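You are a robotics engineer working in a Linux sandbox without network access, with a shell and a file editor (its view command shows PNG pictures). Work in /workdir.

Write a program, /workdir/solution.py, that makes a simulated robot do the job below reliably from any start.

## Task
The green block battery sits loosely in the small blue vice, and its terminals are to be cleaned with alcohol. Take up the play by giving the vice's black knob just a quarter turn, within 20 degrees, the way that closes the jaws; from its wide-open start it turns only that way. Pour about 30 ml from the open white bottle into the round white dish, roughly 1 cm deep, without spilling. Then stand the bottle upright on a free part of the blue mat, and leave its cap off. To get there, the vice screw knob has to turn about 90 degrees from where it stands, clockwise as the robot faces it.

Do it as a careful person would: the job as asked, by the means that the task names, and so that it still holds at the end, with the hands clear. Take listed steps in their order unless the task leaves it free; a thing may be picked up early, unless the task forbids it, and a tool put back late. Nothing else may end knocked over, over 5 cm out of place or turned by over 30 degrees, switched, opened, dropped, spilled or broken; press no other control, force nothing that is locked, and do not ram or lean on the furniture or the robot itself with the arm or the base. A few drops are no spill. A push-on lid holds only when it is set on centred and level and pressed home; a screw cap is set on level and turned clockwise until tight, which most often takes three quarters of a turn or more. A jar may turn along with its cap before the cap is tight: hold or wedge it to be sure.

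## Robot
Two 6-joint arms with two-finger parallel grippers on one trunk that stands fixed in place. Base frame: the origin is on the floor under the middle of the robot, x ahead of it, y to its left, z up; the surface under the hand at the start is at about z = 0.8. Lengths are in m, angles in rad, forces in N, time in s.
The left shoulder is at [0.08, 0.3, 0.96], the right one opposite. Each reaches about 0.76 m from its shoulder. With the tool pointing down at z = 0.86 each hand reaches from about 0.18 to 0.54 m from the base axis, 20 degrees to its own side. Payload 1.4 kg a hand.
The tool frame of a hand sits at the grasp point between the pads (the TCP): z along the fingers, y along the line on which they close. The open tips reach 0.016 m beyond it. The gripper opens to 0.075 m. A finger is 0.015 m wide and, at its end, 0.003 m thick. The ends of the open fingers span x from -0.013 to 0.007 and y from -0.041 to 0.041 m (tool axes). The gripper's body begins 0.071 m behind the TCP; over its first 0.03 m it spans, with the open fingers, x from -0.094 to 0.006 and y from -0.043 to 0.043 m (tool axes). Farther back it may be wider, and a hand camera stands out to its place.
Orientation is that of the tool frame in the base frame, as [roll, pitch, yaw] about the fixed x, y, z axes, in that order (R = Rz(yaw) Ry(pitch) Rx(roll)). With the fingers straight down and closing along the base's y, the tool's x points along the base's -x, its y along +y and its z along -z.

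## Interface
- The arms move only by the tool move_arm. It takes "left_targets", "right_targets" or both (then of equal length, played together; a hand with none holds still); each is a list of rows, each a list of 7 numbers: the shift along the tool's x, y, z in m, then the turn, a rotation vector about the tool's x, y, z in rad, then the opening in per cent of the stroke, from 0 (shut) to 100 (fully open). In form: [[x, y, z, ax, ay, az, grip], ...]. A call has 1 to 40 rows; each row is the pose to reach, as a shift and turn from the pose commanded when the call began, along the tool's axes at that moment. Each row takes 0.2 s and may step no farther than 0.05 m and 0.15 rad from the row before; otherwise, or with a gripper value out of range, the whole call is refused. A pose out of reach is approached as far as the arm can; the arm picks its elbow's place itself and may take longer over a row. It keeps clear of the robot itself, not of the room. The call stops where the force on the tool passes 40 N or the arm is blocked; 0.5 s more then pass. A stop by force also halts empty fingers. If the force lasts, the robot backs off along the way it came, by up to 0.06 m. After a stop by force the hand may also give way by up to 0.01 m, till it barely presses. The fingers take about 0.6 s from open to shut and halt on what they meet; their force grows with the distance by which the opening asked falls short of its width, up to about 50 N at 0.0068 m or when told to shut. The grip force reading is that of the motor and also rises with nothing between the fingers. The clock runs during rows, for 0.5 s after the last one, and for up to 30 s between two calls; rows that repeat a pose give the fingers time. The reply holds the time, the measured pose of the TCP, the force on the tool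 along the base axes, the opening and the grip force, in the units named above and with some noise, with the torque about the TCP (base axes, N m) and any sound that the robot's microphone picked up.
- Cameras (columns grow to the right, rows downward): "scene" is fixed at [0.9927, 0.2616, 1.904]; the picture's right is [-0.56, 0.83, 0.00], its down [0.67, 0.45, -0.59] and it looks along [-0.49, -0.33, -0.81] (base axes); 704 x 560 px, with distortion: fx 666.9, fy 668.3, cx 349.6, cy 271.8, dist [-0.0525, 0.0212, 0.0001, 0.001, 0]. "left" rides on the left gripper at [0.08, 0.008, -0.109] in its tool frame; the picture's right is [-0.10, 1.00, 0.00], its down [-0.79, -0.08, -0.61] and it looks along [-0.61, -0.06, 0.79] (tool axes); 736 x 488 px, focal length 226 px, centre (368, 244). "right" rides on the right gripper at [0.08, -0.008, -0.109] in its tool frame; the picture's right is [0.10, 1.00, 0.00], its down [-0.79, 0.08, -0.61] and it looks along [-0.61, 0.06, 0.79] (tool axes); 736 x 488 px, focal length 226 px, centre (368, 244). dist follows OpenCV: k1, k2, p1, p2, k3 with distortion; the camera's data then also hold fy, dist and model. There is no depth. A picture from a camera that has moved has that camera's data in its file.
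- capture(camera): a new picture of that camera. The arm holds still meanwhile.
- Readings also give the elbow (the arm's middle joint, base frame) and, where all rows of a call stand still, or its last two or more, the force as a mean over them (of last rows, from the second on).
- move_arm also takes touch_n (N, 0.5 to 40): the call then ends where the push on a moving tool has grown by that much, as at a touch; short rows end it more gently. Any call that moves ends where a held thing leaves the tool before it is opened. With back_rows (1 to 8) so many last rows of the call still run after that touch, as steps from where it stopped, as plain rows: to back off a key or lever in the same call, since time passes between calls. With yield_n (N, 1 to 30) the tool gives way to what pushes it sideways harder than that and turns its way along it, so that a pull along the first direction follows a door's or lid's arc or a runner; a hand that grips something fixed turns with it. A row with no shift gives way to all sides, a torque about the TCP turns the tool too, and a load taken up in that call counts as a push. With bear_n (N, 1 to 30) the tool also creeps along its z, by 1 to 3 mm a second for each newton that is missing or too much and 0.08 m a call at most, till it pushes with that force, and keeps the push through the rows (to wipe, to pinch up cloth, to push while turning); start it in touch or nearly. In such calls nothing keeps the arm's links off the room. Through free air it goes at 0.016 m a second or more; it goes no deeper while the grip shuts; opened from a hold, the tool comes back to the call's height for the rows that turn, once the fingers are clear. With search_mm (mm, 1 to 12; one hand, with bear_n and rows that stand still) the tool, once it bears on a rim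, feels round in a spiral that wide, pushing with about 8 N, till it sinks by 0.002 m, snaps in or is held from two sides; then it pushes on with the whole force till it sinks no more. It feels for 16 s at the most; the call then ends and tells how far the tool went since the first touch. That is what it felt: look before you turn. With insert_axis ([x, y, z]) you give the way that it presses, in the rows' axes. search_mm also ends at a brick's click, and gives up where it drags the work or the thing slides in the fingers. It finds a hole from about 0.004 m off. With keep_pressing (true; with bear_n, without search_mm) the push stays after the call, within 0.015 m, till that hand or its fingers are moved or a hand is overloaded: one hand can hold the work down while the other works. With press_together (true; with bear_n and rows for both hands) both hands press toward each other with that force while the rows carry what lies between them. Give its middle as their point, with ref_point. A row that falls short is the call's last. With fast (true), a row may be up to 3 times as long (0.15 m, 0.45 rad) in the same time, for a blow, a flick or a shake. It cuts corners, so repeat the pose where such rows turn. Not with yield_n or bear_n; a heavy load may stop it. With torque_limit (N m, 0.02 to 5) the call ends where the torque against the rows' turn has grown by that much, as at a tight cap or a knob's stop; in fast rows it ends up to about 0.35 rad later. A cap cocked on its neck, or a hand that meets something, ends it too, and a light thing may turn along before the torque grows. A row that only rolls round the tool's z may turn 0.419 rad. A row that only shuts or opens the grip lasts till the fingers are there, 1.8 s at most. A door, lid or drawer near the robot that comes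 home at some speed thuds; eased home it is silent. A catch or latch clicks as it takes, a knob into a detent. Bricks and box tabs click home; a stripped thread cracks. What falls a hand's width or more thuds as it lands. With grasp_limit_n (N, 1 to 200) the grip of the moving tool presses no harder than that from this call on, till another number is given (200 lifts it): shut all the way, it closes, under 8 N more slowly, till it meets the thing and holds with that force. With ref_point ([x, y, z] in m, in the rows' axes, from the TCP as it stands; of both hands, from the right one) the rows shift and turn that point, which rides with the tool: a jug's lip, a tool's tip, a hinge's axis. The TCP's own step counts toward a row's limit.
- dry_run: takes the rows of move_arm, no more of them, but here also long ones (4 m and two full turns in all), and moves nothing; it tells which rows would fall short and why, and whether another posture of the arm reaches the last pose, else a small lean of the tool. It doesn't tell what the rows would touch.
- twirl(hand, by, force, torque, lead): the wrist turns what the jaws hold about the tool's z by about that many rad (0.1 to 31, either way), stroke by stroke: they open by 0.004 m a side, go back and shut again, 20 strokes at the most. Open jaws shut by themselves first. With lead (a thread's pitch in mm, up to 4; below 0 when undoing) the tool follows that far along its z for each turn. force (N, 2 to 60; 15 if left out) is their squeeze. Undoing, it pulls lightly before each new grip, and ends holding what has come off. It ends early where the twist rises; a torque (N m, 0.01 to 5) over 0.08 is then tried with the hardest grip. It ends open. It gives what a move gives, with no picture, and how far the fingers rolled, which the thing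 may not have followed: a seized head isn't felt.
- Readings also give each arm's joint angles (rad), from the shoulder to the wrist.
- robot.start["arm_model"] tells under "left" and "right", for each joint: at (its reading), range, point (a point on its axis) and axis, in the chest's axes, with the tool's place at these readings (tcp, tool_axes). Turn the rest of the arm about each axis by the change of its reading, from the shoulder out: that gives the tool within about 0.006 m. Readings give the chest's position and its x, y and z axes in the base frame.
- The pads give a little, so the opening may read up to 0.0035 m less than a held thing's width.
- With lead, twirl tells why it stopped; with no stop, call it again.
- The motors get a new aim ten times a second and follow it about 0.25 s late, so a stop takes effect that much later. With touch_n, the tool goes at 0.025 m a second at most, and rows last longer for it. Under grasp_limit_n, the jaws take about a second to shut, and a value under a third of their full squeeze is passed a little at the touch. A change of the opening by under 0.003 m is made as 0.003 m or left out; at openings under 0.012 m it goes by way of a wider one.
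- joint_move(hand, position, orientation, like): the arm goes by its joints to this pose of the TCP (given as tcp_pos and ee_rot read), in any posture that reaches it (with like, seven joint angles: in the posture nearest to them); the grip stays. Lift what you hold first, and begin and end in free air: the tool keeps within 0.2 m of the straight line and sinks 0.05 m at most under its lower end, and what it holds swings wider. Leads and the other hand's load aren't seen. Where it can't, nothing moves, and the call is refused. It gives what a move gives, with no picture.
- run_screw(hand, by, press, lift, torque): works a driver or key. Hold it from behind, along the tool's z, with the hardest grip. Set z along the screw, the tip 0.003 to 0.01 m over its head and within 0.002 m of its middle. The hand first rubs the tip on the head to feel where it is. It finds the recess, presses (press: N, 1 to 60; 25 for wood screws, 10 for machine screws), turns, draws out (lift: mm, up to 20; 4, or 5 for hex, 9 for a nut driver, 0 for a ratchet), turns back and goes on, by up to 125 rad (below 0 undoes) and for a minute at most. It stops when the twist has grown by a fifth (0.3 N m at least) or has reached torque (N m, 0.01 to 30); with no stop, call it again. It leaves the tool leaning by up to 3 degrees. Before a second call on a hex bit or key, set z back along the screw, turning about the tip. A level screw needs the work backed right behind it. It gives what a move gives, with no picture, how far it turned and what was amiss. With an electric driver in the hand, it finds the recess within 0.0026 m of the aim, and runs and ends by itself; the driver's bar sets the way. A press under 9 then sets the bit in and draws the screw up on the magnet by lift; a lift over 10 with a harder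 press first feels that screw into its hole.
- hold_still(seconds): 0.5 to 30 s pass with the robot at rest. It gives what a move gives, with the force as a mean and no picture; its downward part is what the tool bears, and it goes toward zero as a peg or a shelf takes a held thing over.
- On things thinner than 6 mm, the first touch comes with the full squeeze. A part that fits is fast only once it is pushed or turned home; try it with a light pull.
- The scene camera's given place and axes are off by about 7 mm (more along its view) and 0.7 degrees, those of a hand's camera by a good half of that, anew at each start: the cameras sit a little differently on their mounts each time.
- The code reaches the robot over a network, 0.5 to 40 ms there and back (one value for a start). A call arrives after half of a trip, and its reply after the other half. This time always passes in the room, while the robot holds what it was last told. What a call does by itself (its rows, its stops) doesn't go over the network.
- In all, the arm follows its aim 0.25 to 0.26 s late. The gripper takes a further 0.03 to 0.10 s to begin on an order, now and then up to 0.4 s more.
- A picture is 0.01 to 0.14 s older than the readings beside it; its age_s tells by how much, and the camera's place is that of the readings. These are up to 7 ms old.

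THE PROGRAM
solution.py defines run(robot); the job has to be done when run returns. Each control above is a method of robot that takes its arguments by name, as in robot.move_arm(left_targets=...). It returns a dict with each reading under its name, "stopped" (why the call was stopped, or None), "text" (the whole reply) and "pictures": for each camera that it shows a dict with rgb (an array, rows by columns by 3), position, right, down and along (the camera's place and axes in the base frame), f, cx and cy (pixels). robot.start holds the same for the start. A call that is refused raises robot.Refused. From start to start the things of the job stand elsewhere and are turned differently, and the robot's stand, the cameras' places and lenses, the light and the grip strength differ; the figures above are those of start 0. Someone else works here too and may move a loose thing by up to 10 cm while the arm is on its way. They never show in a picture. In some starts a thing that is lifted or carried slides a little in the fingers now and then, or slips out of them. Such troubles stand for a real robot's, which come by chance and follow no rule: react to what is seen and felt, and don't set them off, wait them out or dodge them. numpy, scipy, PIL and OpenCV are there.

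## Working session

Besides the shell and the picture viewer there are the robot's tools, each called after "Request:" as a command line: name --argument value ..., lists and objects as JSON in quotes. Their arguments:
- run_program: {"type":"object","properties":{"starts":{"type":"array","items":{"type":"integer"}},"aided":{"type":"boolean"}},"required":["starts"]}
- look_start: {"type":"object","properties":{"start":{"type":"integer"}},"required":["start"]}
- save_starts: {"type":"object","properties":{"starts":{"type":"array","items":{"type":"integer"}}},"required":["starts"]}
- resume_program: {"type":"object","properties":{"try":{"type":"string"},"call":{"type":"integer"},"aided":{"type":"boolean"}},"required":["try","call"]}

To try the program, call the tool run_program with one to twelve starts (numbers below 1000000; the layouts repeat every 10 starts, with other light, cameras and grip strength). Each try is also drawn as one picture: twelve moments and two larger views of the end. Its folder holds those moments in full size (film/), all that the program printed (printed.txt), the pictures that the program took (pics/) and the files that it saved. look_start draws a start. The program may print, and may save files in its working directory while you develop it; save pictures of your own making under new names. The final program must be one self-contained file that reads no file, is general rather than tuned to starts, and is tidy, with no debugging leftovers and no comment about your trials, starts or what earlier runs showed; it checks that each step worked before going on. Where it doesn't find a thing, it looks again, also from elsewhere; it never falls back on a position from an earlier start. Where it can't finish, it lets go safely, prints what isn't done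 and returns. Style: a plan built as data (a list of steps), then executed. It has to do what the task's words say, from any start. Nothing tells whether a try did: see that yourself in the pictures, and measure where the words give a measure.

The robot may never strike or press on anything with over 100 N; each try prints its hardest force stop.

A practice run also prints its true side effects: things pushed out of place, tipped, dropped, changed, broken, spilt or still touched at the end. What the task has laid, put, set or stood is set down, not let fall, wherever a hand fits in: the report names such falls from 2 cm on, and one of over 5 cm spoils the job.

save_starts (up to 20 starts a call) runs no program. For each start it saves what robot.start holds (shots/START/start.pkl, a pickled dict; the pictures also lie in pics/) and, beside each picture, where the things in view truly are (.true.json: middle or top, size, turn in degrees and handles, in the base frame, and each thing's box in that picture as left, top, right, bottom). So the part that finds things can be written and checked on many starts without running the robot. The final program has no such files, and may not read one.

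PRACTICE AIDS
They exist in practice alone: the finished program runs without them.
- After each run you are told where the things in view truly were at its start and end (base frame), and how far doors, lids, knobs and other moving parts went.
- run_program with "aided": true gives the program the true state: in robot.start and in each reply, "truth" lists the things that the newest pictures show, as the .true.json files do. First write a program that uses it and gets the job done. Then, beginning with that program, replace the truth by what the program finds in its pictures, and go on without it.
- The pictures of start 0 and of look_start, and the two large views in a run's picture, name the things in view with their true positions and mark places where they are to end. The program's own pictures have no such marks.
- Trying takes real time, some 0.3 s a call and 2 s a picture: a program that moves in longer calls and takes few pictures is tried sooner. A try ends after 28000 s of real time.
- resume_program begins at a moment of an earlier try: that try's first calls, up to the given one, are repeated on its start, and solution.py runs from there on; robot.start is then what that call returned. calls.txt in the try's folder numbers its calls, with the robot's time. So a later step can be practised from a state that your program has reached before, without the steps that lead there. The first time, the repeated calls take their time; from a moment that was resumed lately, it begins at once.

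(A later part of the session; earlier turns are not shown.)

Request:
run_program --starts '[26,27,28,29,30,34]'

```text
start 26: the program ran to its end; ended at 199 s after 278 calls; force stops 0; side effects: none; picture: runs/021_start26/film.png
truly, at the start (base frame, m): vice screw knob middle [0.439, 0.2, 0.828], turned to -0.0 degrees (shut 0.0, open 2340.0); alcohol bottle middle [0.423, -0.074, 0.866], turned 78.0 degrees; solvent dish middle [0.441, 0.074, 0.815], turned -166.0 degrees; blue bench mat middle [0.775, -0.28, 0.801], turned -90.0 degrees; vice jaw middle [0.505, 0.2, 0.833], slid to 0.0 (shut 0.0, open 0.026); small vice middle [0.51, 0.2, 0.826], turned -90.0 degrees; block battery middle [0.528, 0.202, 0.834], turned 107.0 degrees; lid middle [0.55, -0.2, 0.808], turned -90.0 degrees; curved tweezers middle [0.623, -0.216, 0.803], turned -90.0 degrees; tweezers leaf middle [0.623, -0.216, 0.807], turned to 5.0 degrees (shut 5.0, open 0.0); thin heat-shrink sleeve middle [0.638, -0.302, 0.803], turned -70.0 degrees; wide heat-shrink sleeve middle [0.618, -0.41, 0.805], turned -25.0 degrees; wide heat-shrink sleeve middle [0.634, -0.372, 0.805], turned -80.0 degrees; processor chip middle [0.7, -0.292, 0.811], turned -90.0 degrees; solid-core audio wire middle [0.681, -0.422, 0.803], turned -90.0 degrees; board power switch middle [0.712, -0.344, 0.816], slid to 0.0 (shut 0.0, open 0.006)
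truly, at the end (base frame, m): vice screw knob middle [0.439, 0.201, 0.828], turned to 91.2 degrees (shut 0.0, open 2340.0); alcohol bottle middle [0.656, -0.032, 0.868], turned 50.0 degrees; solvent dish middle [0.441, 0.074, 0.815], turned -166.0 degrees; blue bench mat middle [0.775, -0.28, 0.801], turned -90.0 degrees; vice jaw middle [0.506, 0.2, 0.833], slid to 0.001 (shut 0.0, open 0.026)
truly, parts that move: vice screw knob turns from 0 (shut) to 2340 (open) degrees: -0 at the start, -0 to 91.2 on the way, 91.2 at the end; vice jaw slides from 0 (shut) to 26 (open) mm: 0 at the start, 0 to 1 on the way, 1 at the end; tweezers leaf turns from 5 (shut) to 0 (open) degrees: 5 at the start, 5 to 5 on the way, 5 at the end; board power switch slides from 0 (shut) to 6 (open) mm: 0 at the start, 0 to 0 on the way, 0 at the end; phase trimmer wheel turns from -130 (shut) to 130 (open) degrees: -0 at the start, -0 to -0 on the way, -0 at the end; reset button slides from 0 (shut) to 2 (open) mm: -0 at the start, -0 to -0 on the way, -0 at the end; upright blue capacitor turns from 0 (shut) to 68 (open) degrees: -0 at the start, -0 to -0 on the way, -0 at the end; hue trimmer wheel turns from -130 (shut) to 130 (open) degrees: -0 at the start, -0 to -0 on the way, -0 at the end
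The knob is turned by 89 degrees.
The dish holds about 28 ml.
The bottle stands on the mat.
The job is done.

start 27: the program ran to its end; ended at 193 s after 242 calls; force stops 0; side effects: none; picture: runs/021_start27/film.png
truly, at the start (base frame, m): vice screw knob middle [0.489, 0.25, 0.828], turned to -0.0 degrees (shut 0.0, open 2340.0); alcohol bottle middle [0.411, -0.004, 0.866], turned 3.0 degrees; solvent dish middle [0.524, 0.048, 0.815], turned -112.0 degrees; blue bench mat middle [0.825, -0.23, 0.801], turned -90.0 degrees; vice jaw middle [0.555, 0.25, 0.833], slid to 0.0 (shut 0.0, open 0.026); small vice middle [0.56, 0.25, 0.826], turned -90.0 degrees; block battery middle [0.578, 0.252, 0.834], turned 107.0 degrees; lid middle [0.6, -0.15, 0.808], turned -90.0 degrees; wide heat-shrink sleeve middle [0.668, -0.36, 0.805], turned -25.0 degrees; wide heat-shrink sleeve middle [0.684, -0.322, 0.805], turned -80.0 degrees; thin heat-shrink sleeve middle [0.688, -0.252, 0.803], turned -70.0 degrees; curved tweezers middle [0.673, -0.166, 0.803], turned -90.0 degrees; tweezers leaf middle [0.673, -0.166, 0.807], turned to 5.0 degrees (shut 5.0, open 0.0); processor chip middle [0.75, -0.242, 0.811], turned -90.0 degrees; test cartridge middle [0.696, -0.49, 0.809], turned -90.0 degrees; flux brush middle [0.709, 0.145, 0.807], turned -28.0 degrees
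truly, at the end (base frame, m): vice screw knob middle [0.489, 0.251, 0.828], turned to 92.6 degrees (shut 0.0, open 2340.0); alcohol bottle middle [0.692, 0.004, 0.868], turned -20.0 degrees; solvent dish middle [0.524, 0.048, 0.815], turned -112.0 degrees; blue bench mat middle [0.825, -0.23, 0.801], turned -90.0 degrees
truly, parts that move: vice screw knob turns from 0 (shut) to 2340 (open) degrees: -0 at the start, -0 to 92.6 on the way, 92.6 at the end; vice jaw slides from 0 (shut) to 26 (open) mm: 0 at the start, 0 to 1 on the way, 1 at the end; tweezers leaf turns from 5 (shut) to 0 (open) degrees: 5 at the start, 5 to 5 on the way, 5 at the end; board power switch slides from 0 (shut) to 6 (open) mm: 0 at the start, 0 to 0 on the way, 0 at the end; reset button slides from 0 (shut) to 2 (open) mm: -0 at the start, -0 to -0 on the way, -0 at the end; phase trimmer wheel turns from -130 (shut) to 130 (open) degrees: -0 at the start, -0 to -0 on the way, -0 at the end; upright blue capacitor turns from 0 (shut) to 68 (open) degrees: -0 at the start, -0 to -0 on the way, -0 at the end; hue trimmer wheel turns from -130 (shut) to 130 (open) degrees: -0 at the start, -0 to -0 on the way, -0 at the end
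The knob is turned by 90 degrees.
The dish holds about 26 ml.
The bottle stands on the mat.
The job is done.

start 28: the program ran to its end; ended at 204 s after 287 calls; force stops 0; side effects: none; picture: runs/021_start28/film.png
truly, at the start (base frame, m): vice screw knob middle [0.439, 0.25, 0.828], turned to -0.0 degrees (shut 0.0, open 2340.0); alcohol bottle middle [0.39, -0.118, 0.866], turned -145.0 degrees; solvent dish middle [0.441, 0.068, 0.815], turned -89.0 degrees; blue bench mat middle [0.775, -0.23, 0.801], turned -90.0 degrees; vice jaw middle [0.505, 0.25, 0.833], slid to 0.0 (shut 0.0, open 0.026); small vice middle [0.51, 0.25, 0.826], turned -90.0 degrees; block battery middle [0.528, 0.252, 0.834], turned 107.0 degrees; lid middle [0.55, -0.15, 0.808], turned -90.0 degrees; wide heat-shrink sleeve middle [0.618, -0.36, 0.805], turned -25.0 degrees; wide heat-shrink sleeve middle [0.634, -0.322, 0.805], turned -80.0 degrees; thin heat-shrink sleeve middle [0.638, -0.252, 0.803], turned -70.0 degrees; curved tweezers middle [0.623, -0.166, 0.803], turned -90.0 degrees; tweezers leaf middle [0.623, -0.166, 0.807], turned to 5.0 degrees (shut 5.0, open 0.0); solid-core audio wire middle [0.681, -0.372, 0.803], turned -90.0 degrees; processor chip middle [0.7, -0.242, 0.811], turned -90.0 degrees; board power switch middle [0.712, -0.294, 0.816], slid to 0.0 (shut 0.0, open 0.006)
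truly, at the end (base frame, m): vice screw knob middle [0.439, 0.251, 0.828], turned to 92.8 degrees (shut 0.0, open 2340.0); alcohol bottle middle [0.653, 0.021, 0.868], turned -169.0 degrees; solvent dish middle [0.441, 0.068, 0.815], turned -89.0 degrees; blue bench mat middle [0.775, -0.23, 0.801], turned -90.0 degrees; vice jaw middle [0.506, 0.251, 0.833], slid to 0.001 (shut 0.0, open 0.026); block battery middle [0.528, 0.252, 0.834], turned -148.0 degrees; small vice middle [0.51, 0.251, 0.826], turned -91.0 degrees
truly, parts that move: vice screw knob turns from 0 (shut) to 2340 (open) degrees: -0 at the start, -0 to 92.8 on the way, 92.8 at the end; vice jaw slides from 0 (shut) to 26 (open) mm: 0 at the start, 0 to 1 on the way, 1 at the end; tweezers leaf turns from 5 (shut) to 0 (open) degrees: 5 at the start, 5 to 5 on the way, 5 at the end; board power switch slides from 0 (shut) to 6 (open) mm: 0 at the start, 0 to 0 on the way, 0 at the end; reset button slides from 0 (shut) to 2 (open) mm: -0 at the start, -0 to -0 on the way, -0 at the end; phase trimmer wheel turns from -130 (shut) to 130 (open) degrees: -0 at the start, -0 to -0 on the way, -0 at the end; upright blue capacitor turns from 0 (shut) to 68 (open) degrees: -0 at the start, -0 to -0 on the way, -0 at the end; hue trimmer wheel turns from -130 (shut) to 130 (open) degrees: -0 at the start, -0 to -0 on the way, -0 at the end
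The knob is turned by 90 degrees.
The bottle has slid in the fingers by 4 mm at its mouth.
The bottle has slid in the fingers by 4 mm at its mouth.
The dish holds about 28 ml.
The bottle stands on the mat.
The job is done.

start 29: the program ran to its end; ended at 219 s after 330 calls; force stops 0; side effects: none; picture: runs/021_start29/film.png
truly, at the start (base frame, m): vice screw knob middle [0.439, 0.2, 0.828], turned to -0.0 degrees (shut 0.0, open 2340.0); alcohol bottle middle [0.379, -0.164, 0.866], turned 108.0 degrees; solvent dish middle [0.469, 0.064, 0.815], turned 91.0 degrees; blue bench mat middle [0.775, -0.28, 0.801], turned -90.0 degrees; vice jaw middle [0.505, 0.2, 0.833], slid to 0.0 (shut 0.0, open 0.026); small vice middle [0.51, 0.2, 0.826], turned -90.0 degrees; block battery middle [0.528, 0.202, 0.834], turned 107.0 degrees; lid middle [0.55, -0.2, 0.808], turned -90.0 degrees; curved tweezers middle [0.623, -0.216, 0.803], turned -90.0 degrees; tweezers leaf middle [0.623, -0.216, 0.807], turned to 5.0 degrees (shut 5.0, open 0.0); thin heat-shrink sleeve middle [0.638, -0.302, 0.803], turned -70.0 degrees; wide heat-shrink sleeve middle [0.618, -0.41, 0.805], turned -25.0 degrees; wide heat-shrink sleeve middle [0.634, -0.372, 0.805], turned -80.0 degrees; processor chip middle [0.7, -0.292, 0.811], turned -90.0 degrees; solid-core audio wire middle [0.681, -0.422, 0.803], turned -90.0 degrees; board power switch middle [0.712, -0.344, 0.816], slid to 0.0 (shut 0.0, open 0.006)
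truly, at the end (base frame, m): vice screw knob middle [0.439, 0.201, 0.828], turned to 91.9 degrees (shut 0.0, open 2340.0); alcohol bottle middle [0.663, -0.012, 0.868], turned 71.0 degrees; solvent dish middle [0.469, 0.064, 0.815], turned 91.0 degrees; blue bench mat middle [0.775, -0.28, 0.801], turned -90.0 degrees; wide heat-shrink sleeve middle [0.618, -0.41, 0.805], turned -25.0 degrees; vice jaw middle [0.506, 0.2, 0.833], slid to 0.001 (shut 0.0, open 0.026)
truly, parts that move: vice screw knob turns from 0 (shut) to 2340 (open) degrees: -0 at the start, -0 to 91.9 on the way, 91.9 at the end; vice jaw slides from 0 (shut) to 26 (open) mm: 0 at the start, 0 to 1 on the way, 1 at the end; tweezers leaf turns from 5 (shut) to 0 (open) degrees: 5 at the start, 5 to 5 on the way, 5 at the end; board power switch slides from 0 (shut) to 6 (open) mm: 0 at the start, 0 to 0 on the way, 0 at the end; phase trimmer wheel turns from -130 (shut) to 130 (open) degrees: -0 at the start, -0 to -0 on the way, -0 at the end; reset button slides from 0 (shut) to 2 (open) mm: -0 at the start, -0 to -0 on the way, -0 at the end; upright blue capacitor turns from 0 (shut) to 68 (open) degrees: -0 at the start, -0 to -0 on the way, -0 at the end; hue trimmer wheel turns from -130 (shut) to 130 (open) degrees: -0 at the start, -0 to -0 on the way, -0 at the end
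The knob is turned by 90 degrees.
The bottle has slid in the fingers by 6 mm at its mouth.
The dish holds about 26 ml.
The bottle stands on the mat.
The job is done.

start 30: the program ran to its end; ended at 187 s after 236 calls; force stops 0; side effects: none; picture: runs/021_start30/film.png
truly, at the start (base frame, m): vice screw knob middle [0.439, 0.15, 0.828], turned to -0.0 degrees (shut 0.0, open 2340.0); alcohol bottle middle [0.401, -0.18, 0.866], turned 140.0 degrees; solvent dish middle [0.534, -0.135, 0.815], turned 117.0 degrees; blue bench mat middle [0.775, -0.33, 0.801], turned -90.0 degrees; lid middle [0.55, -0.25, 0.808], turned -90.0 degrees; vice jaw middle [0.505, 0.15, 0.833], slid to 0.0 (shut 0.0, open 0.026); small vice middle [0.51, 0.15, 0.826], turned -90.0 degrees; block battery middle [0.528, 0.152, 0.834], turned 107.0 degrees; curved tweezers middle [0.623, -0.266, 0.803], turned -90.0 degrees; tweezers leaf middle [0.623, -0.266, 0.807], turned to 5.0 degrees (shut 5.0, open 0.0); thin heat-shrink sleeve middle [0.638, -0.352, 0.803], turned -70.0 degrees; wide heat-shrink sleeve middle [0.634, -0.422, 0.805], turned -80.0 degrees; wide heat-shrink sleeve middle [0.618, -0.46, 0.805], turned -25.0 degrees; processor chip middle [0.7, -0.342, 0.811], turned -90.0 degrees; solid-core audio wire middle [0.681, -0.472, 0.803], turned -90.0 degrees; bus buffer chip middle [0.729, -0.28, 0.811], turned -90.0 degrees
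truly, at the end (base frame, m): vice screw knob middle [0.439, 0.151, 0.828], turned to 89.5 degrees (shut 0.0, open 2340.0); alcohol bottle middle [0.653, -0.085, 0.868], turned 70.0 degrees; solvent dish middle [0.534, -0.135, 0.815], turned 117.0 degrees; blue bench mat middle [0.775, -0.33, 0.801], turned -90.0 degrees; wide heat-shrink sleeve middle [0.618, -0.46, 0.805], turned -25.0 degrees
truly, parts that move: vice screw knob turns from 0 (shut) to 2340 (open) degrees: -0 at the start, -0 to 89.5 on the way, 89.5 at the end; vice jaw slides from 0 (shut) to 26 (open) mm: 0 at the start, 0 to 1 on the way, 1 at the end; tweezers leaf turns from 5 (shut) to 0 (open) degrees: 5 at the start, 5 to 5 on the way, 5 at the end; phase trimmer wheel turns from -130 (shut) to 130 (open) degrees: -0 at the start, -0 to -0 on the way, -0 at the end; upright blue capacitor turns from 0 (shut) to 68 (open) degrees: -0 at the start, -0 to -0 on the way, -0 at the end; hue trimmer wheel turns from -130 (shut) to 130 (open) degrees: -0 at the start, -0 to -0 on the way, -0 at the end; channel switch slides from 0 (shut) to 5 (open) mm: 0 at the start, 0 to 0 on the way, 0 at the end; board power switch slides from 0 (shut) to 6 (open) mm: 0 at the start, 0 to 0 on the way, 0 at the end
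The knob is turned by 90 degrees.
The dish holds about 30 ml.
The bottle stands on the mat.
The job is done.

start 34: the program ran to its end; ended at 202 s after 257 calls; force stops 0; side effects: none; picture: runs/021_start34/film.png
truly, at the start (base frame, m): vice screw knob middle [0.489, 0.25, 0.828], turned to -0.0 degrees (shut 0.0, open 2340.0); alcohol bottle middle [0.576, -0.038, 0.866], turned 135.0 degrees; solvent dish middle [0.448, 0.076, 0.815], turned 106.0 degrees; blue bench mat middle [0.825, -0.23, 0.801], turned -90.0 degrees; vice jaw middle [0.555, 0.25, 0.833], slid to 0.0 (shut 0.0, open 0.026); small vice middle [0.56, 0.25, 0.826], turned -90.0 degrees; block battery middle [0.578, 0.252, 0.834], turned 107.0 degrees; lid middle [0.6, -0.15, 0.808], turned -90.0 degrees; wide heat-shrink sleeve middle [0.668, -0.36, 0.805], turned -25.0 degrees; wide heat-shrink sleeve middle [0.684, -0.322, 0.805], turned -80.0 degrees; thin heat-shrink sleeve middle [0.688, -0.252, 0.803], turned -70.0 degrees; curved tweezers middle [0.673, -0.166, 0.803], turned -90.0 degrees; tweezers leaf middle [0.673, -0.166, 0.807], turned to 5.0 degrees (shut 5.0, open 0.0); solid-core audio wire middle [0.731, -0.372, 0.803], turned -90.0 degrees; processor chip middle [0.75, -0.242, 0.811], turned -90.0 degrees; test cartridge middle [0.696, -0.49, 0.809], turned -90.0 degrees
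truly, at the end (base frame, m): vice screw knob middle [0.49, 0.251, 0.828], turned to 92.2 degrees (shut 0.0, open 2340.0); alcohol bottle middle [0.696, -0.003, 0.868], turned 132.0 degrees; solvent dish middle [0.448, 0.076, 0.815], turned 106.0 degrees; blue bench mat middle [0.825, -0.23, 0.801], turned -90.0 degrees
truly, parts that move: vice screw knob turns from 0 (shut) to 2340 (open) degrees: -0 at the start, -0 to 92.2 on the way, 92.2 at the end; vice jaw slides from 0 (shut) to 26 (open) mm: 0 at the start, 0 to 1 on the way, 1 at the end; tweezers leaf turns from 5 (shut) to 0 (open) degrees: 5 at the start, 5 to 5 on the way, 5 at the end; board power switch slides from 0 (shut) to 6 (open) mm: 0 at the start, 0 to 0 on the way, 0 at the end; reset button slides from 0 (shut) to 2 (open) mm: -0 at the start, -0 to -0 on the way, -0 at the end; phase trimmer wheel turns from -130 (shut) to 130 (open) degrees: -0 at the start, -0 to -0 on the way, -0 at the end; upright blue capacitor turns from 0 (shut) to 68 (open) degrees: -0 at the start, -0 to -0 on the way, -0 at the end; hue trimmer wheel turns from -130 (shut) to 130 (open) degrees: -0 at the start, -0 to -0 on the way, -0 at the end
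The knob is turned by 90 degrees.
The dish holds about 28 ml.
The bottle stands on the mat.
The job is done.
```

```bash
cd /workdir; ls; ls src dev; wc -l solution.py src/*; cat dev/build.sh; ls runs | tail -30
```

```text
dev
pics
runs
shots
solution.py
src
start0
dev:
aided1.py
aided2.py
base.py
build.sh
crop.py
data.py
exp1.py
exp2.py
exp3.py
exp4.py
exp5.py
kin.py
knobtrace.py
knobtrace2.py
lib.py
mk.sh
mock.py
opt2.py
opt_dims.py
show.py
t_false.py
t_far.py
t_gauge.py
t_hand.py
t_hold.py
t_level.py
t_mat.py
t_mouth.py
t_reach.py
t_scene.py
t_stand.py
t_v20.py
t_vb.py
trace.py
viz.py

src:
a_head.py
b_arm.py
c_see.py
d_plan.py
e_job.py
  1339 solution.py
   114 src/a_head.py
   230 src/b_arm.py
   350 src/c_see.py
   174 src/d_plan.py
   417 src/e_job.py
  2624 total
#!/bin/bash
cd /workdir; cat src/a_head.py src/b_arm.py src/c_see.py src/d_plan.py src/e_job.py "$@" > solution.py; python -m pyflakes solution.py 2>/dev/null; awk 'length>120{print FILENAME": "FNR" is "length}' solution.py; wc -l solution.py
012_start5
012_start6
012_start7
012_start8
013_start20
013_start21
014_start20
015_start10
015_start13
015_start14
015_start16
015_start17
015_start20
016_start13
017_start13
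017_start17
017_start3
018_start22
018_start23
018_start24
018_start25
019_start24
020_start17
020_start24
021_start26
021_start27
021_start28
021_start29
021_start30
021_start34
```

```bash
cd /workdir; cat src/a_head.py src/b_arm.py
```

```text
"""Nip up the vice, pour 30 ml of alcohol into the dish and stand the bottle on the mat.

The left hand turns the knob and then watches the dish; the right hand takes the bottle.
Things are found in the scene picture and measured again from close by with the hand cameras,
by fitting their known shapes.  All poses are 4 x 4 matrices in the base frame.
"""
import copy
import itertools
from collections import Counter, namedtuple

import cv2
import numpy as np
from scipy.spatial import ConvexHull
from scipy.spatial.transform import Rotation
from scipy.stats import trim_mean

deg = np.radians
X, Y, Z = np.eye(3)

TABLE = 0.8
MAT_TOP = 0.802
STROKE = 0.075
STAND_CORNER = np.array([0.21, 0.43, 0.925])

BOTTLE_RADIUS, BOTTLE_HEIGHT, MOUTH_RADIUS = 0.025, 0.133, 0.01
DISH_RADIUS, DISH_BORE, DISH_HEIGHT, DISH_FLOOR = 0.035, 0.032, 0.03, 0.0039
KNOB_RADIUS, KNOB_HEIGHT = 0.015, 0.028

KNOB_TURN = deg(90)
POUR_ML = 30.0
ML_PER_METRE = 1e6 * np.pi * DISH_BORE ** 2

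GRASP_PITCH, GRASP_HEIGHT, GRASP_DEPTH = deg(25), 0.064, 0.003
KNOB_PITCH, KNOB_OPENING = deg(62), 0.046
AIM_TILT, DRY_TILT, LAST_TILT = deg(50), deg(62), deg(104)
CARRY_HEIGHT = 0.045
TRAVEL_Z = 1.01
SAG = 0.04


class Trouble(Exception):
    """A step cannot go on."""


# ---------------------------------------------------------------- geometry

norm, inverse = np.linalg.norm, np.linalg.inv


def unit(v):
    return np.asarray(v, float) / norm(v)


def turn(vector):
    """Rotation matrix of a rotation vector."""
    return cv2.Rodrigues(np.asarray(vector, float))[0]


def turn_vector(rotation):
    return Rotation.from_matrix(rotation).as_rotvec()


def pose(rotation, position):
    matrix = np.eye(4)
    matrix[:3, :3], matrix[:3, 3] = rotation, position
    return matrix


def apply(frame, points):
    return np.asarray(points) @ frame[:3, :3].T + frame[:3, 3]


def nudged(frame, shift, spin=(0, 0, 0)):
    """The frame shifted, and turned about its own origin, along the base axes."""
    return pose(turn(spin) @ frame[:3, :3], frame[:3, 3] + shift)


def gap(goal, frame):
    """Shift and turn that take the frame to the goal."""
    return goal[:3, 3] - frame[:3, 3], turn_vector(goal[:3, :3] @ frame[:3, :3].T)


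def spacing(first, second):
    """Level distance between the origins of two frames."""
    return norm(first[:2, 3] - second[:2, 3])


def between(start, goal, step, swing):
    """Evenly spaced poses after start, up to and including goal."""
    shift, spin = gap(goal, start)
    count = int(np.ceil(max(norm(shift) / step, norm(spin) / swing, 1)))
    return [nudged(start, shift * i / count, spin * i / count) for i in range(1, count + 1)]


def level(azimuth):
    return np.array([np.cos(azimuth), np.sin(azimuth), 0.0])


def azimuth_of(vector):
    return np.arctan2(vector[1], vector[0])


def pointing(heading, pitch):
    """Tool axes for fingers that point along a heading, pitched down, and close level."""
    along = np.cos(pitch) * level(heading) - np.sin(pitch) * Z
    across = level(heading + np.pi / 2)
    return np.column_stack([np.cross(across, along), across, along])


def standing(position, yaw=0.0, height=TABLE):
    """Frame of a thing that stands upright."""
    return pose(turn(Z * yaw), [position[0], position[1], height])


# ---------------------------------------------------------------- the arms

def hand_balls(opening):
    """The hand as balls (x, y, z, radius) in the tool frame."""
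    half = opening / 2
    balls = [(-0.044, 0, -0.12, 0.034), (-0.044, 0, -0.16, 0.034), (-0.095, 0, -0.167, 0.036),
             (0.015, 0, -0.118, 0.008), (0.045, 0, -0.118, 0.008), (0.087, 0, -0.118, 0.017)]
    balls += [(x, y, -0.083, 0.016) for x in (-0.005, -0.044, -0.083) for y in (-0.035, 0, 0.035)]
    for side in (-1, 1):
        balls += [(-0.003, side * (half + 0.002), 0.01, 0.007),
                  (-0.008, side * (half + 0.005), -0.018, 0.013)]
        balls += [(x, side * (half + 0.012), -0.057, 0.014) for x in (-0.003, -0.04, -0.078)]
    return np.array(balls)


def placed(frame, balls):
    return np.column_stack([apply(frame, balls[:, :3]), balls[:, 3]])


def headroom(balls):
    """Least height of the balls over the table."""
    return (balls[:, 2] - balls[:, 3]).min() - TABLE


def room(balls, posts):
    """Least distance from the balls to the robot's stand and to upright posts (x, y, radius, top)."""
    to_stand = norm(np.maximum(np.abs(balls[:, :3]) - STAND_CORNER, 0), axis=1)
    beside = np.maximum(norm(balls[:, None, :2] - posts[:, :2], axis=2) - posts[:, 2], 0)
    above = np.maximum(balls[:, None, 2] - posts[:, 3], 0)
    return (np.column_stack([to_stand, np.hypot(beside, above)]).min(1) - balls[:, 3]).min()


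def apart(first, second):
    """Least distance between two sets of balls."""
    distance = norm(first[:, None, :3] - second[None, :, :3], axis=2)
    return (distance - first[:, None, 3] - second[None, :, 3]).min()


class Chain:
    """Forward and inverse kinematics of one arm."""

    def __init__(self, start, side):
        model = start["arm_model"][side]
        chest = pose(np.array(start["chest axes"]).T, start["chest position"])
        self.used = [i for i, axis in enumerate(model["axis"]) if norm(axis) > 0.5]
        self.axes = [unit(chest[:3, :3] @ model["axis"][i]) for i in self.used]
        self.points = apply(chest, np.array(model["point"])[self.used])
        self.home = np.array(model["at"])[self.used]
        self.low, self.high = np.array(model["range"])[self.used].T
        tool_axes = Rotation.from_matrix(np.array(model["tool_axes"]).T).as_matrix()
        self.tool = chest @ pose(tool_axes, model["tcp"])

    def forward(self, angles):
        """Tool pose, joint axes and joint points."""
        rotation, shift, axes, points = np.eye(3), np.zeros(3), [], []
        for axis, point, change in zip(self.axes, self.points, angles - self.home):
            axes.append(rotation @ axis)
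            points.append(rotation @ point + shift)
            rotation = rotation @ turn(axis * change)
            shift = points[-1] - rotation @ point
        return pose(rotation, shift) @ self.tool, np.array(axes), np.array(points)

    def solve(self, goal, angles=None):
        """Joint angles that reach the goal, or None."""
        angles = self.home if angles is None else angles
        for _ in range(30):
            tool, axes, points = self.forward(angles)
            shift, spin = gap(goal, tool)
            error = np.concatenate([shift, 0.2 * spin])
            if norm(error) < 3e-4:
                return angles
            jacobian = np.vstack([np.cross(axes, tool[:3, 3] - points).T, 0.2 * axes.T])
            step = jacobian.T @ np.linalg.solve(jacobian @ jacobian.T + 1e-4 * np.eye(6), error)
            angles = np.clip(angles + step * min(1, 0.5 / np.abs(step).max()), self.low, self.high)
        return None

    def slack(self, poses):
        """How far all joints stay from their ends over the poses, sag allowed for; -1 if out of reach."""
        least, angles = np.inf, None
        for goal in poses + [nudged(goal, Z * SAG) for goal in poses[::-1]]:
            angles = self.solve(goal, angles)
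            if angles is None:
                return -1.0
            least = min(least, (angles - self.low).min(), (self.high - angles).min())
        return least

    def drawn_in(self, goal):
        """The goal, or a pose a little nearer to the shoulder where it lies at the end of the arm's reach."""
        inward = -level(self.bearing(goal[:3, 3]))
        nearer = (nudged(goal, inward * distance) for distance in np.arange(0, 0.06, 0.01))
        return next((tool for tool in nearer if self.slack([nudged(tool, -0.02 * inward)]) > 0), goal)

    def balls(self, goal, opening):
        """Hand and forearm as balls in the base frame."""
        balls = placed(goal, hand_balls(opening))
        angles = self.solve(goal)
        if angles is None:
            return balls
        elbow, wrist = self.forward(angles)[2][2:4]
        forearm = [(*(wrist + (elbow - wrist) * t), 0.042) for t in np.linspace(0, 1, 6)]
        return np.vstack([balls, forearm])

    def bearing(self, point):
        return azimuth_of(point - self.points[0])


class Arm:
    """One arm.  The joints are soft, so the command is led ahead by the lag last measured."""

    def __init__(self, robot, side):
        self.robot, self.side = robot, side
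        self.chain = Chain(robot.start, side)
        self.reply = robot.start
        self.command = self.goal = self.pose
        self.lead = np.zeros(3), np.zeros(3)
        self.opening = STROKE
        self.mount = mount_error(robot.start["pictures"][side], self.pose, self.width)

    @property
    def pose(self):
        rotation = Rotation.from_euler("xyz", self.reply[self.side + "_ee_rot"]).as_matrix()
        return pose(rotation, self.reply[self.side + "_tcp_pos"])

    @property
    def width(self):
        return self.reply[self.side + "_grip_width"]

    def look(self):
        """A picture from the hand's camera, with the hand itself left out."""
        picture = Picture(self.robot.capture(camera=self.side)["pictures"][self.side], self.pose)
        picture.frame[:3, 3] += self.pose[:3, :3] @ self.mount
        for body in hand_bodies(self.width):
            picture.blank(apply(self.pose, body))
        return picture

    def send(self, goals, **options):
        """One call of move_arm, one row for each goal."""
        commands = [nudged(goal, *self.lead) for goal in goals]
        back = inverse(self.command)
        rows = [[*step[:3, 3].tolist(), *turn_vector(step[:3, :3]).tolist(), 100 * self.opening / STROKE]
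                for step in (back @ command for command in commands)]
        self.reply = self.robot.move_arm(**{self.side + "_targets": rows}, **options)
        self.command, self.goal = commands[-1], goals[-1]
        stopped = self.reply["stopped"]
        if stopped or "out of reach" in self.reply["text"]:
            self.command = self.goal = self.pose
            self.lead = np.zeros(3), np.zeros(3)
            raise Trouble(f"the {self.side} arm was stopped: {stopped or 'out of reach'}")

    def correct(self, gain=1.0):
        """Add what the arm fell short by to the lead."""
        shift, spin = gap(self.goal, self.pose)
        self.lead = (np.clip(self.lead[0] + gain * shift, -0.07, 0.07),
                     np.clip(self.lead[1] + gain * spin, -0.15, 0.15))

    def follow(self, goals, step=0.025, swing=0.1, rows=6):
        """Go through the goals, correcting the lead every few rows."""
        path = []
        for goal in goals:
            path += between(path[-1] if path else self.goal, goal, step, swing)
        for first in range(0, len(path), rows):
            self.correct(0.6)
            self.ease(path[first:first + rows])

    def ease(self, goals):
        """Send the goals, with extra rows first where a new lead makes the first step long."""
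        first = nudged(goals[0], *self.lead)
        spin_back = turn(-self.lead[1])
        run_in = [pose(spin_back @ c[:3, :3], c[:3, 3] - self.lead[0])
                  for c in between(self.command, first, 0.04, 0.13)[:-1]]
        self.send(run_in + list(goals))

    def settle(self, near=0.002, tries=5):
        """Creep until the arm reads where it is meant to be."""
        for _ in range(tries):
            shift, spin = gap(self.goal, self.pose)
            if norm(shift) < near and norm(spin) < 6 * near:
                break
            self.correct()
            self.ease([self.goal])

    def relax(self):
        """Stop pushing on whatever holds the hand where it is."""
        self.ease([self.pose])

    def move(self, goal, near=0.002, tries=5, **pace):
        self.follow([goal], **pace)
        self.settle(near, tries)

    def raised(self, goal):
        """The goal lifted to travelling height, pitched towards 45 degrees as far as reach demands."""
        above = nudged(goal, Z * max(0, TRAVEL_Z - goal[2, 3]))
        easy = pose(pointing(self.chain.bearing(above[:3, 3]), deg(45)), above[:3, 3])
        for candidate in [above] + between(above, easy, 1, 0.1):
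            if self.chain.slack([candidate]) > 0.2:
                return candidate
        raise Trouble(f"the {self.side} arm cannot get there")

    def travel(self, goal, near=0.004):
        """With an empty hand: rise, cross above everything on the bench and come down on the goal."""
        start, end = self.raised(self.goal), self.raised(goal)
        self.move(start, near=0.015)
        first, last = self.chain.solve(start), self.chain.solve(end)
        count = int(np.abs(last - first).max() / 0.08) + 1
        path = [self.chain.forward(first + (last - first) * i / count)[0] for i in range(1, count)]
        path = [nudged(p, Z * max(0, TRAVEL_Z - p[2, 3])) for p in path]
        self.follow(path + [end], step=0.035, swing=0.12, rows=12)
        self.move(goal, near)

    def grip(self, opening, **options):
        self.opening = opening
        self.send([self.goal] * 3, **options)

    def withdraw(self, opening):
        """Open and back out of whatever the fingers may be round, and park."""
        if self.pose[2, 3] < TABLE + 0.16:
            self.grip(opening)
            back = self.goal @ pose(np.eye(3), -0.05 * Z)
            if self.chain.slack([back]) > 0.05:
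                self.move(back, near=0.01, step=0.012)
        self.park()

    def park(self):
        """Go up and out to the side, where the scene camera sees past the arm."""
        sign = 1 if self.side == "left" else -1
        goal = pose(pointing(sign * deg(50), deg(55)), [0.25, sign * 0.51, 1.04])
        if norm(gap(goal, self.goal)[0]) > 0.02:
            self.travel(goal, near=0.02)
```

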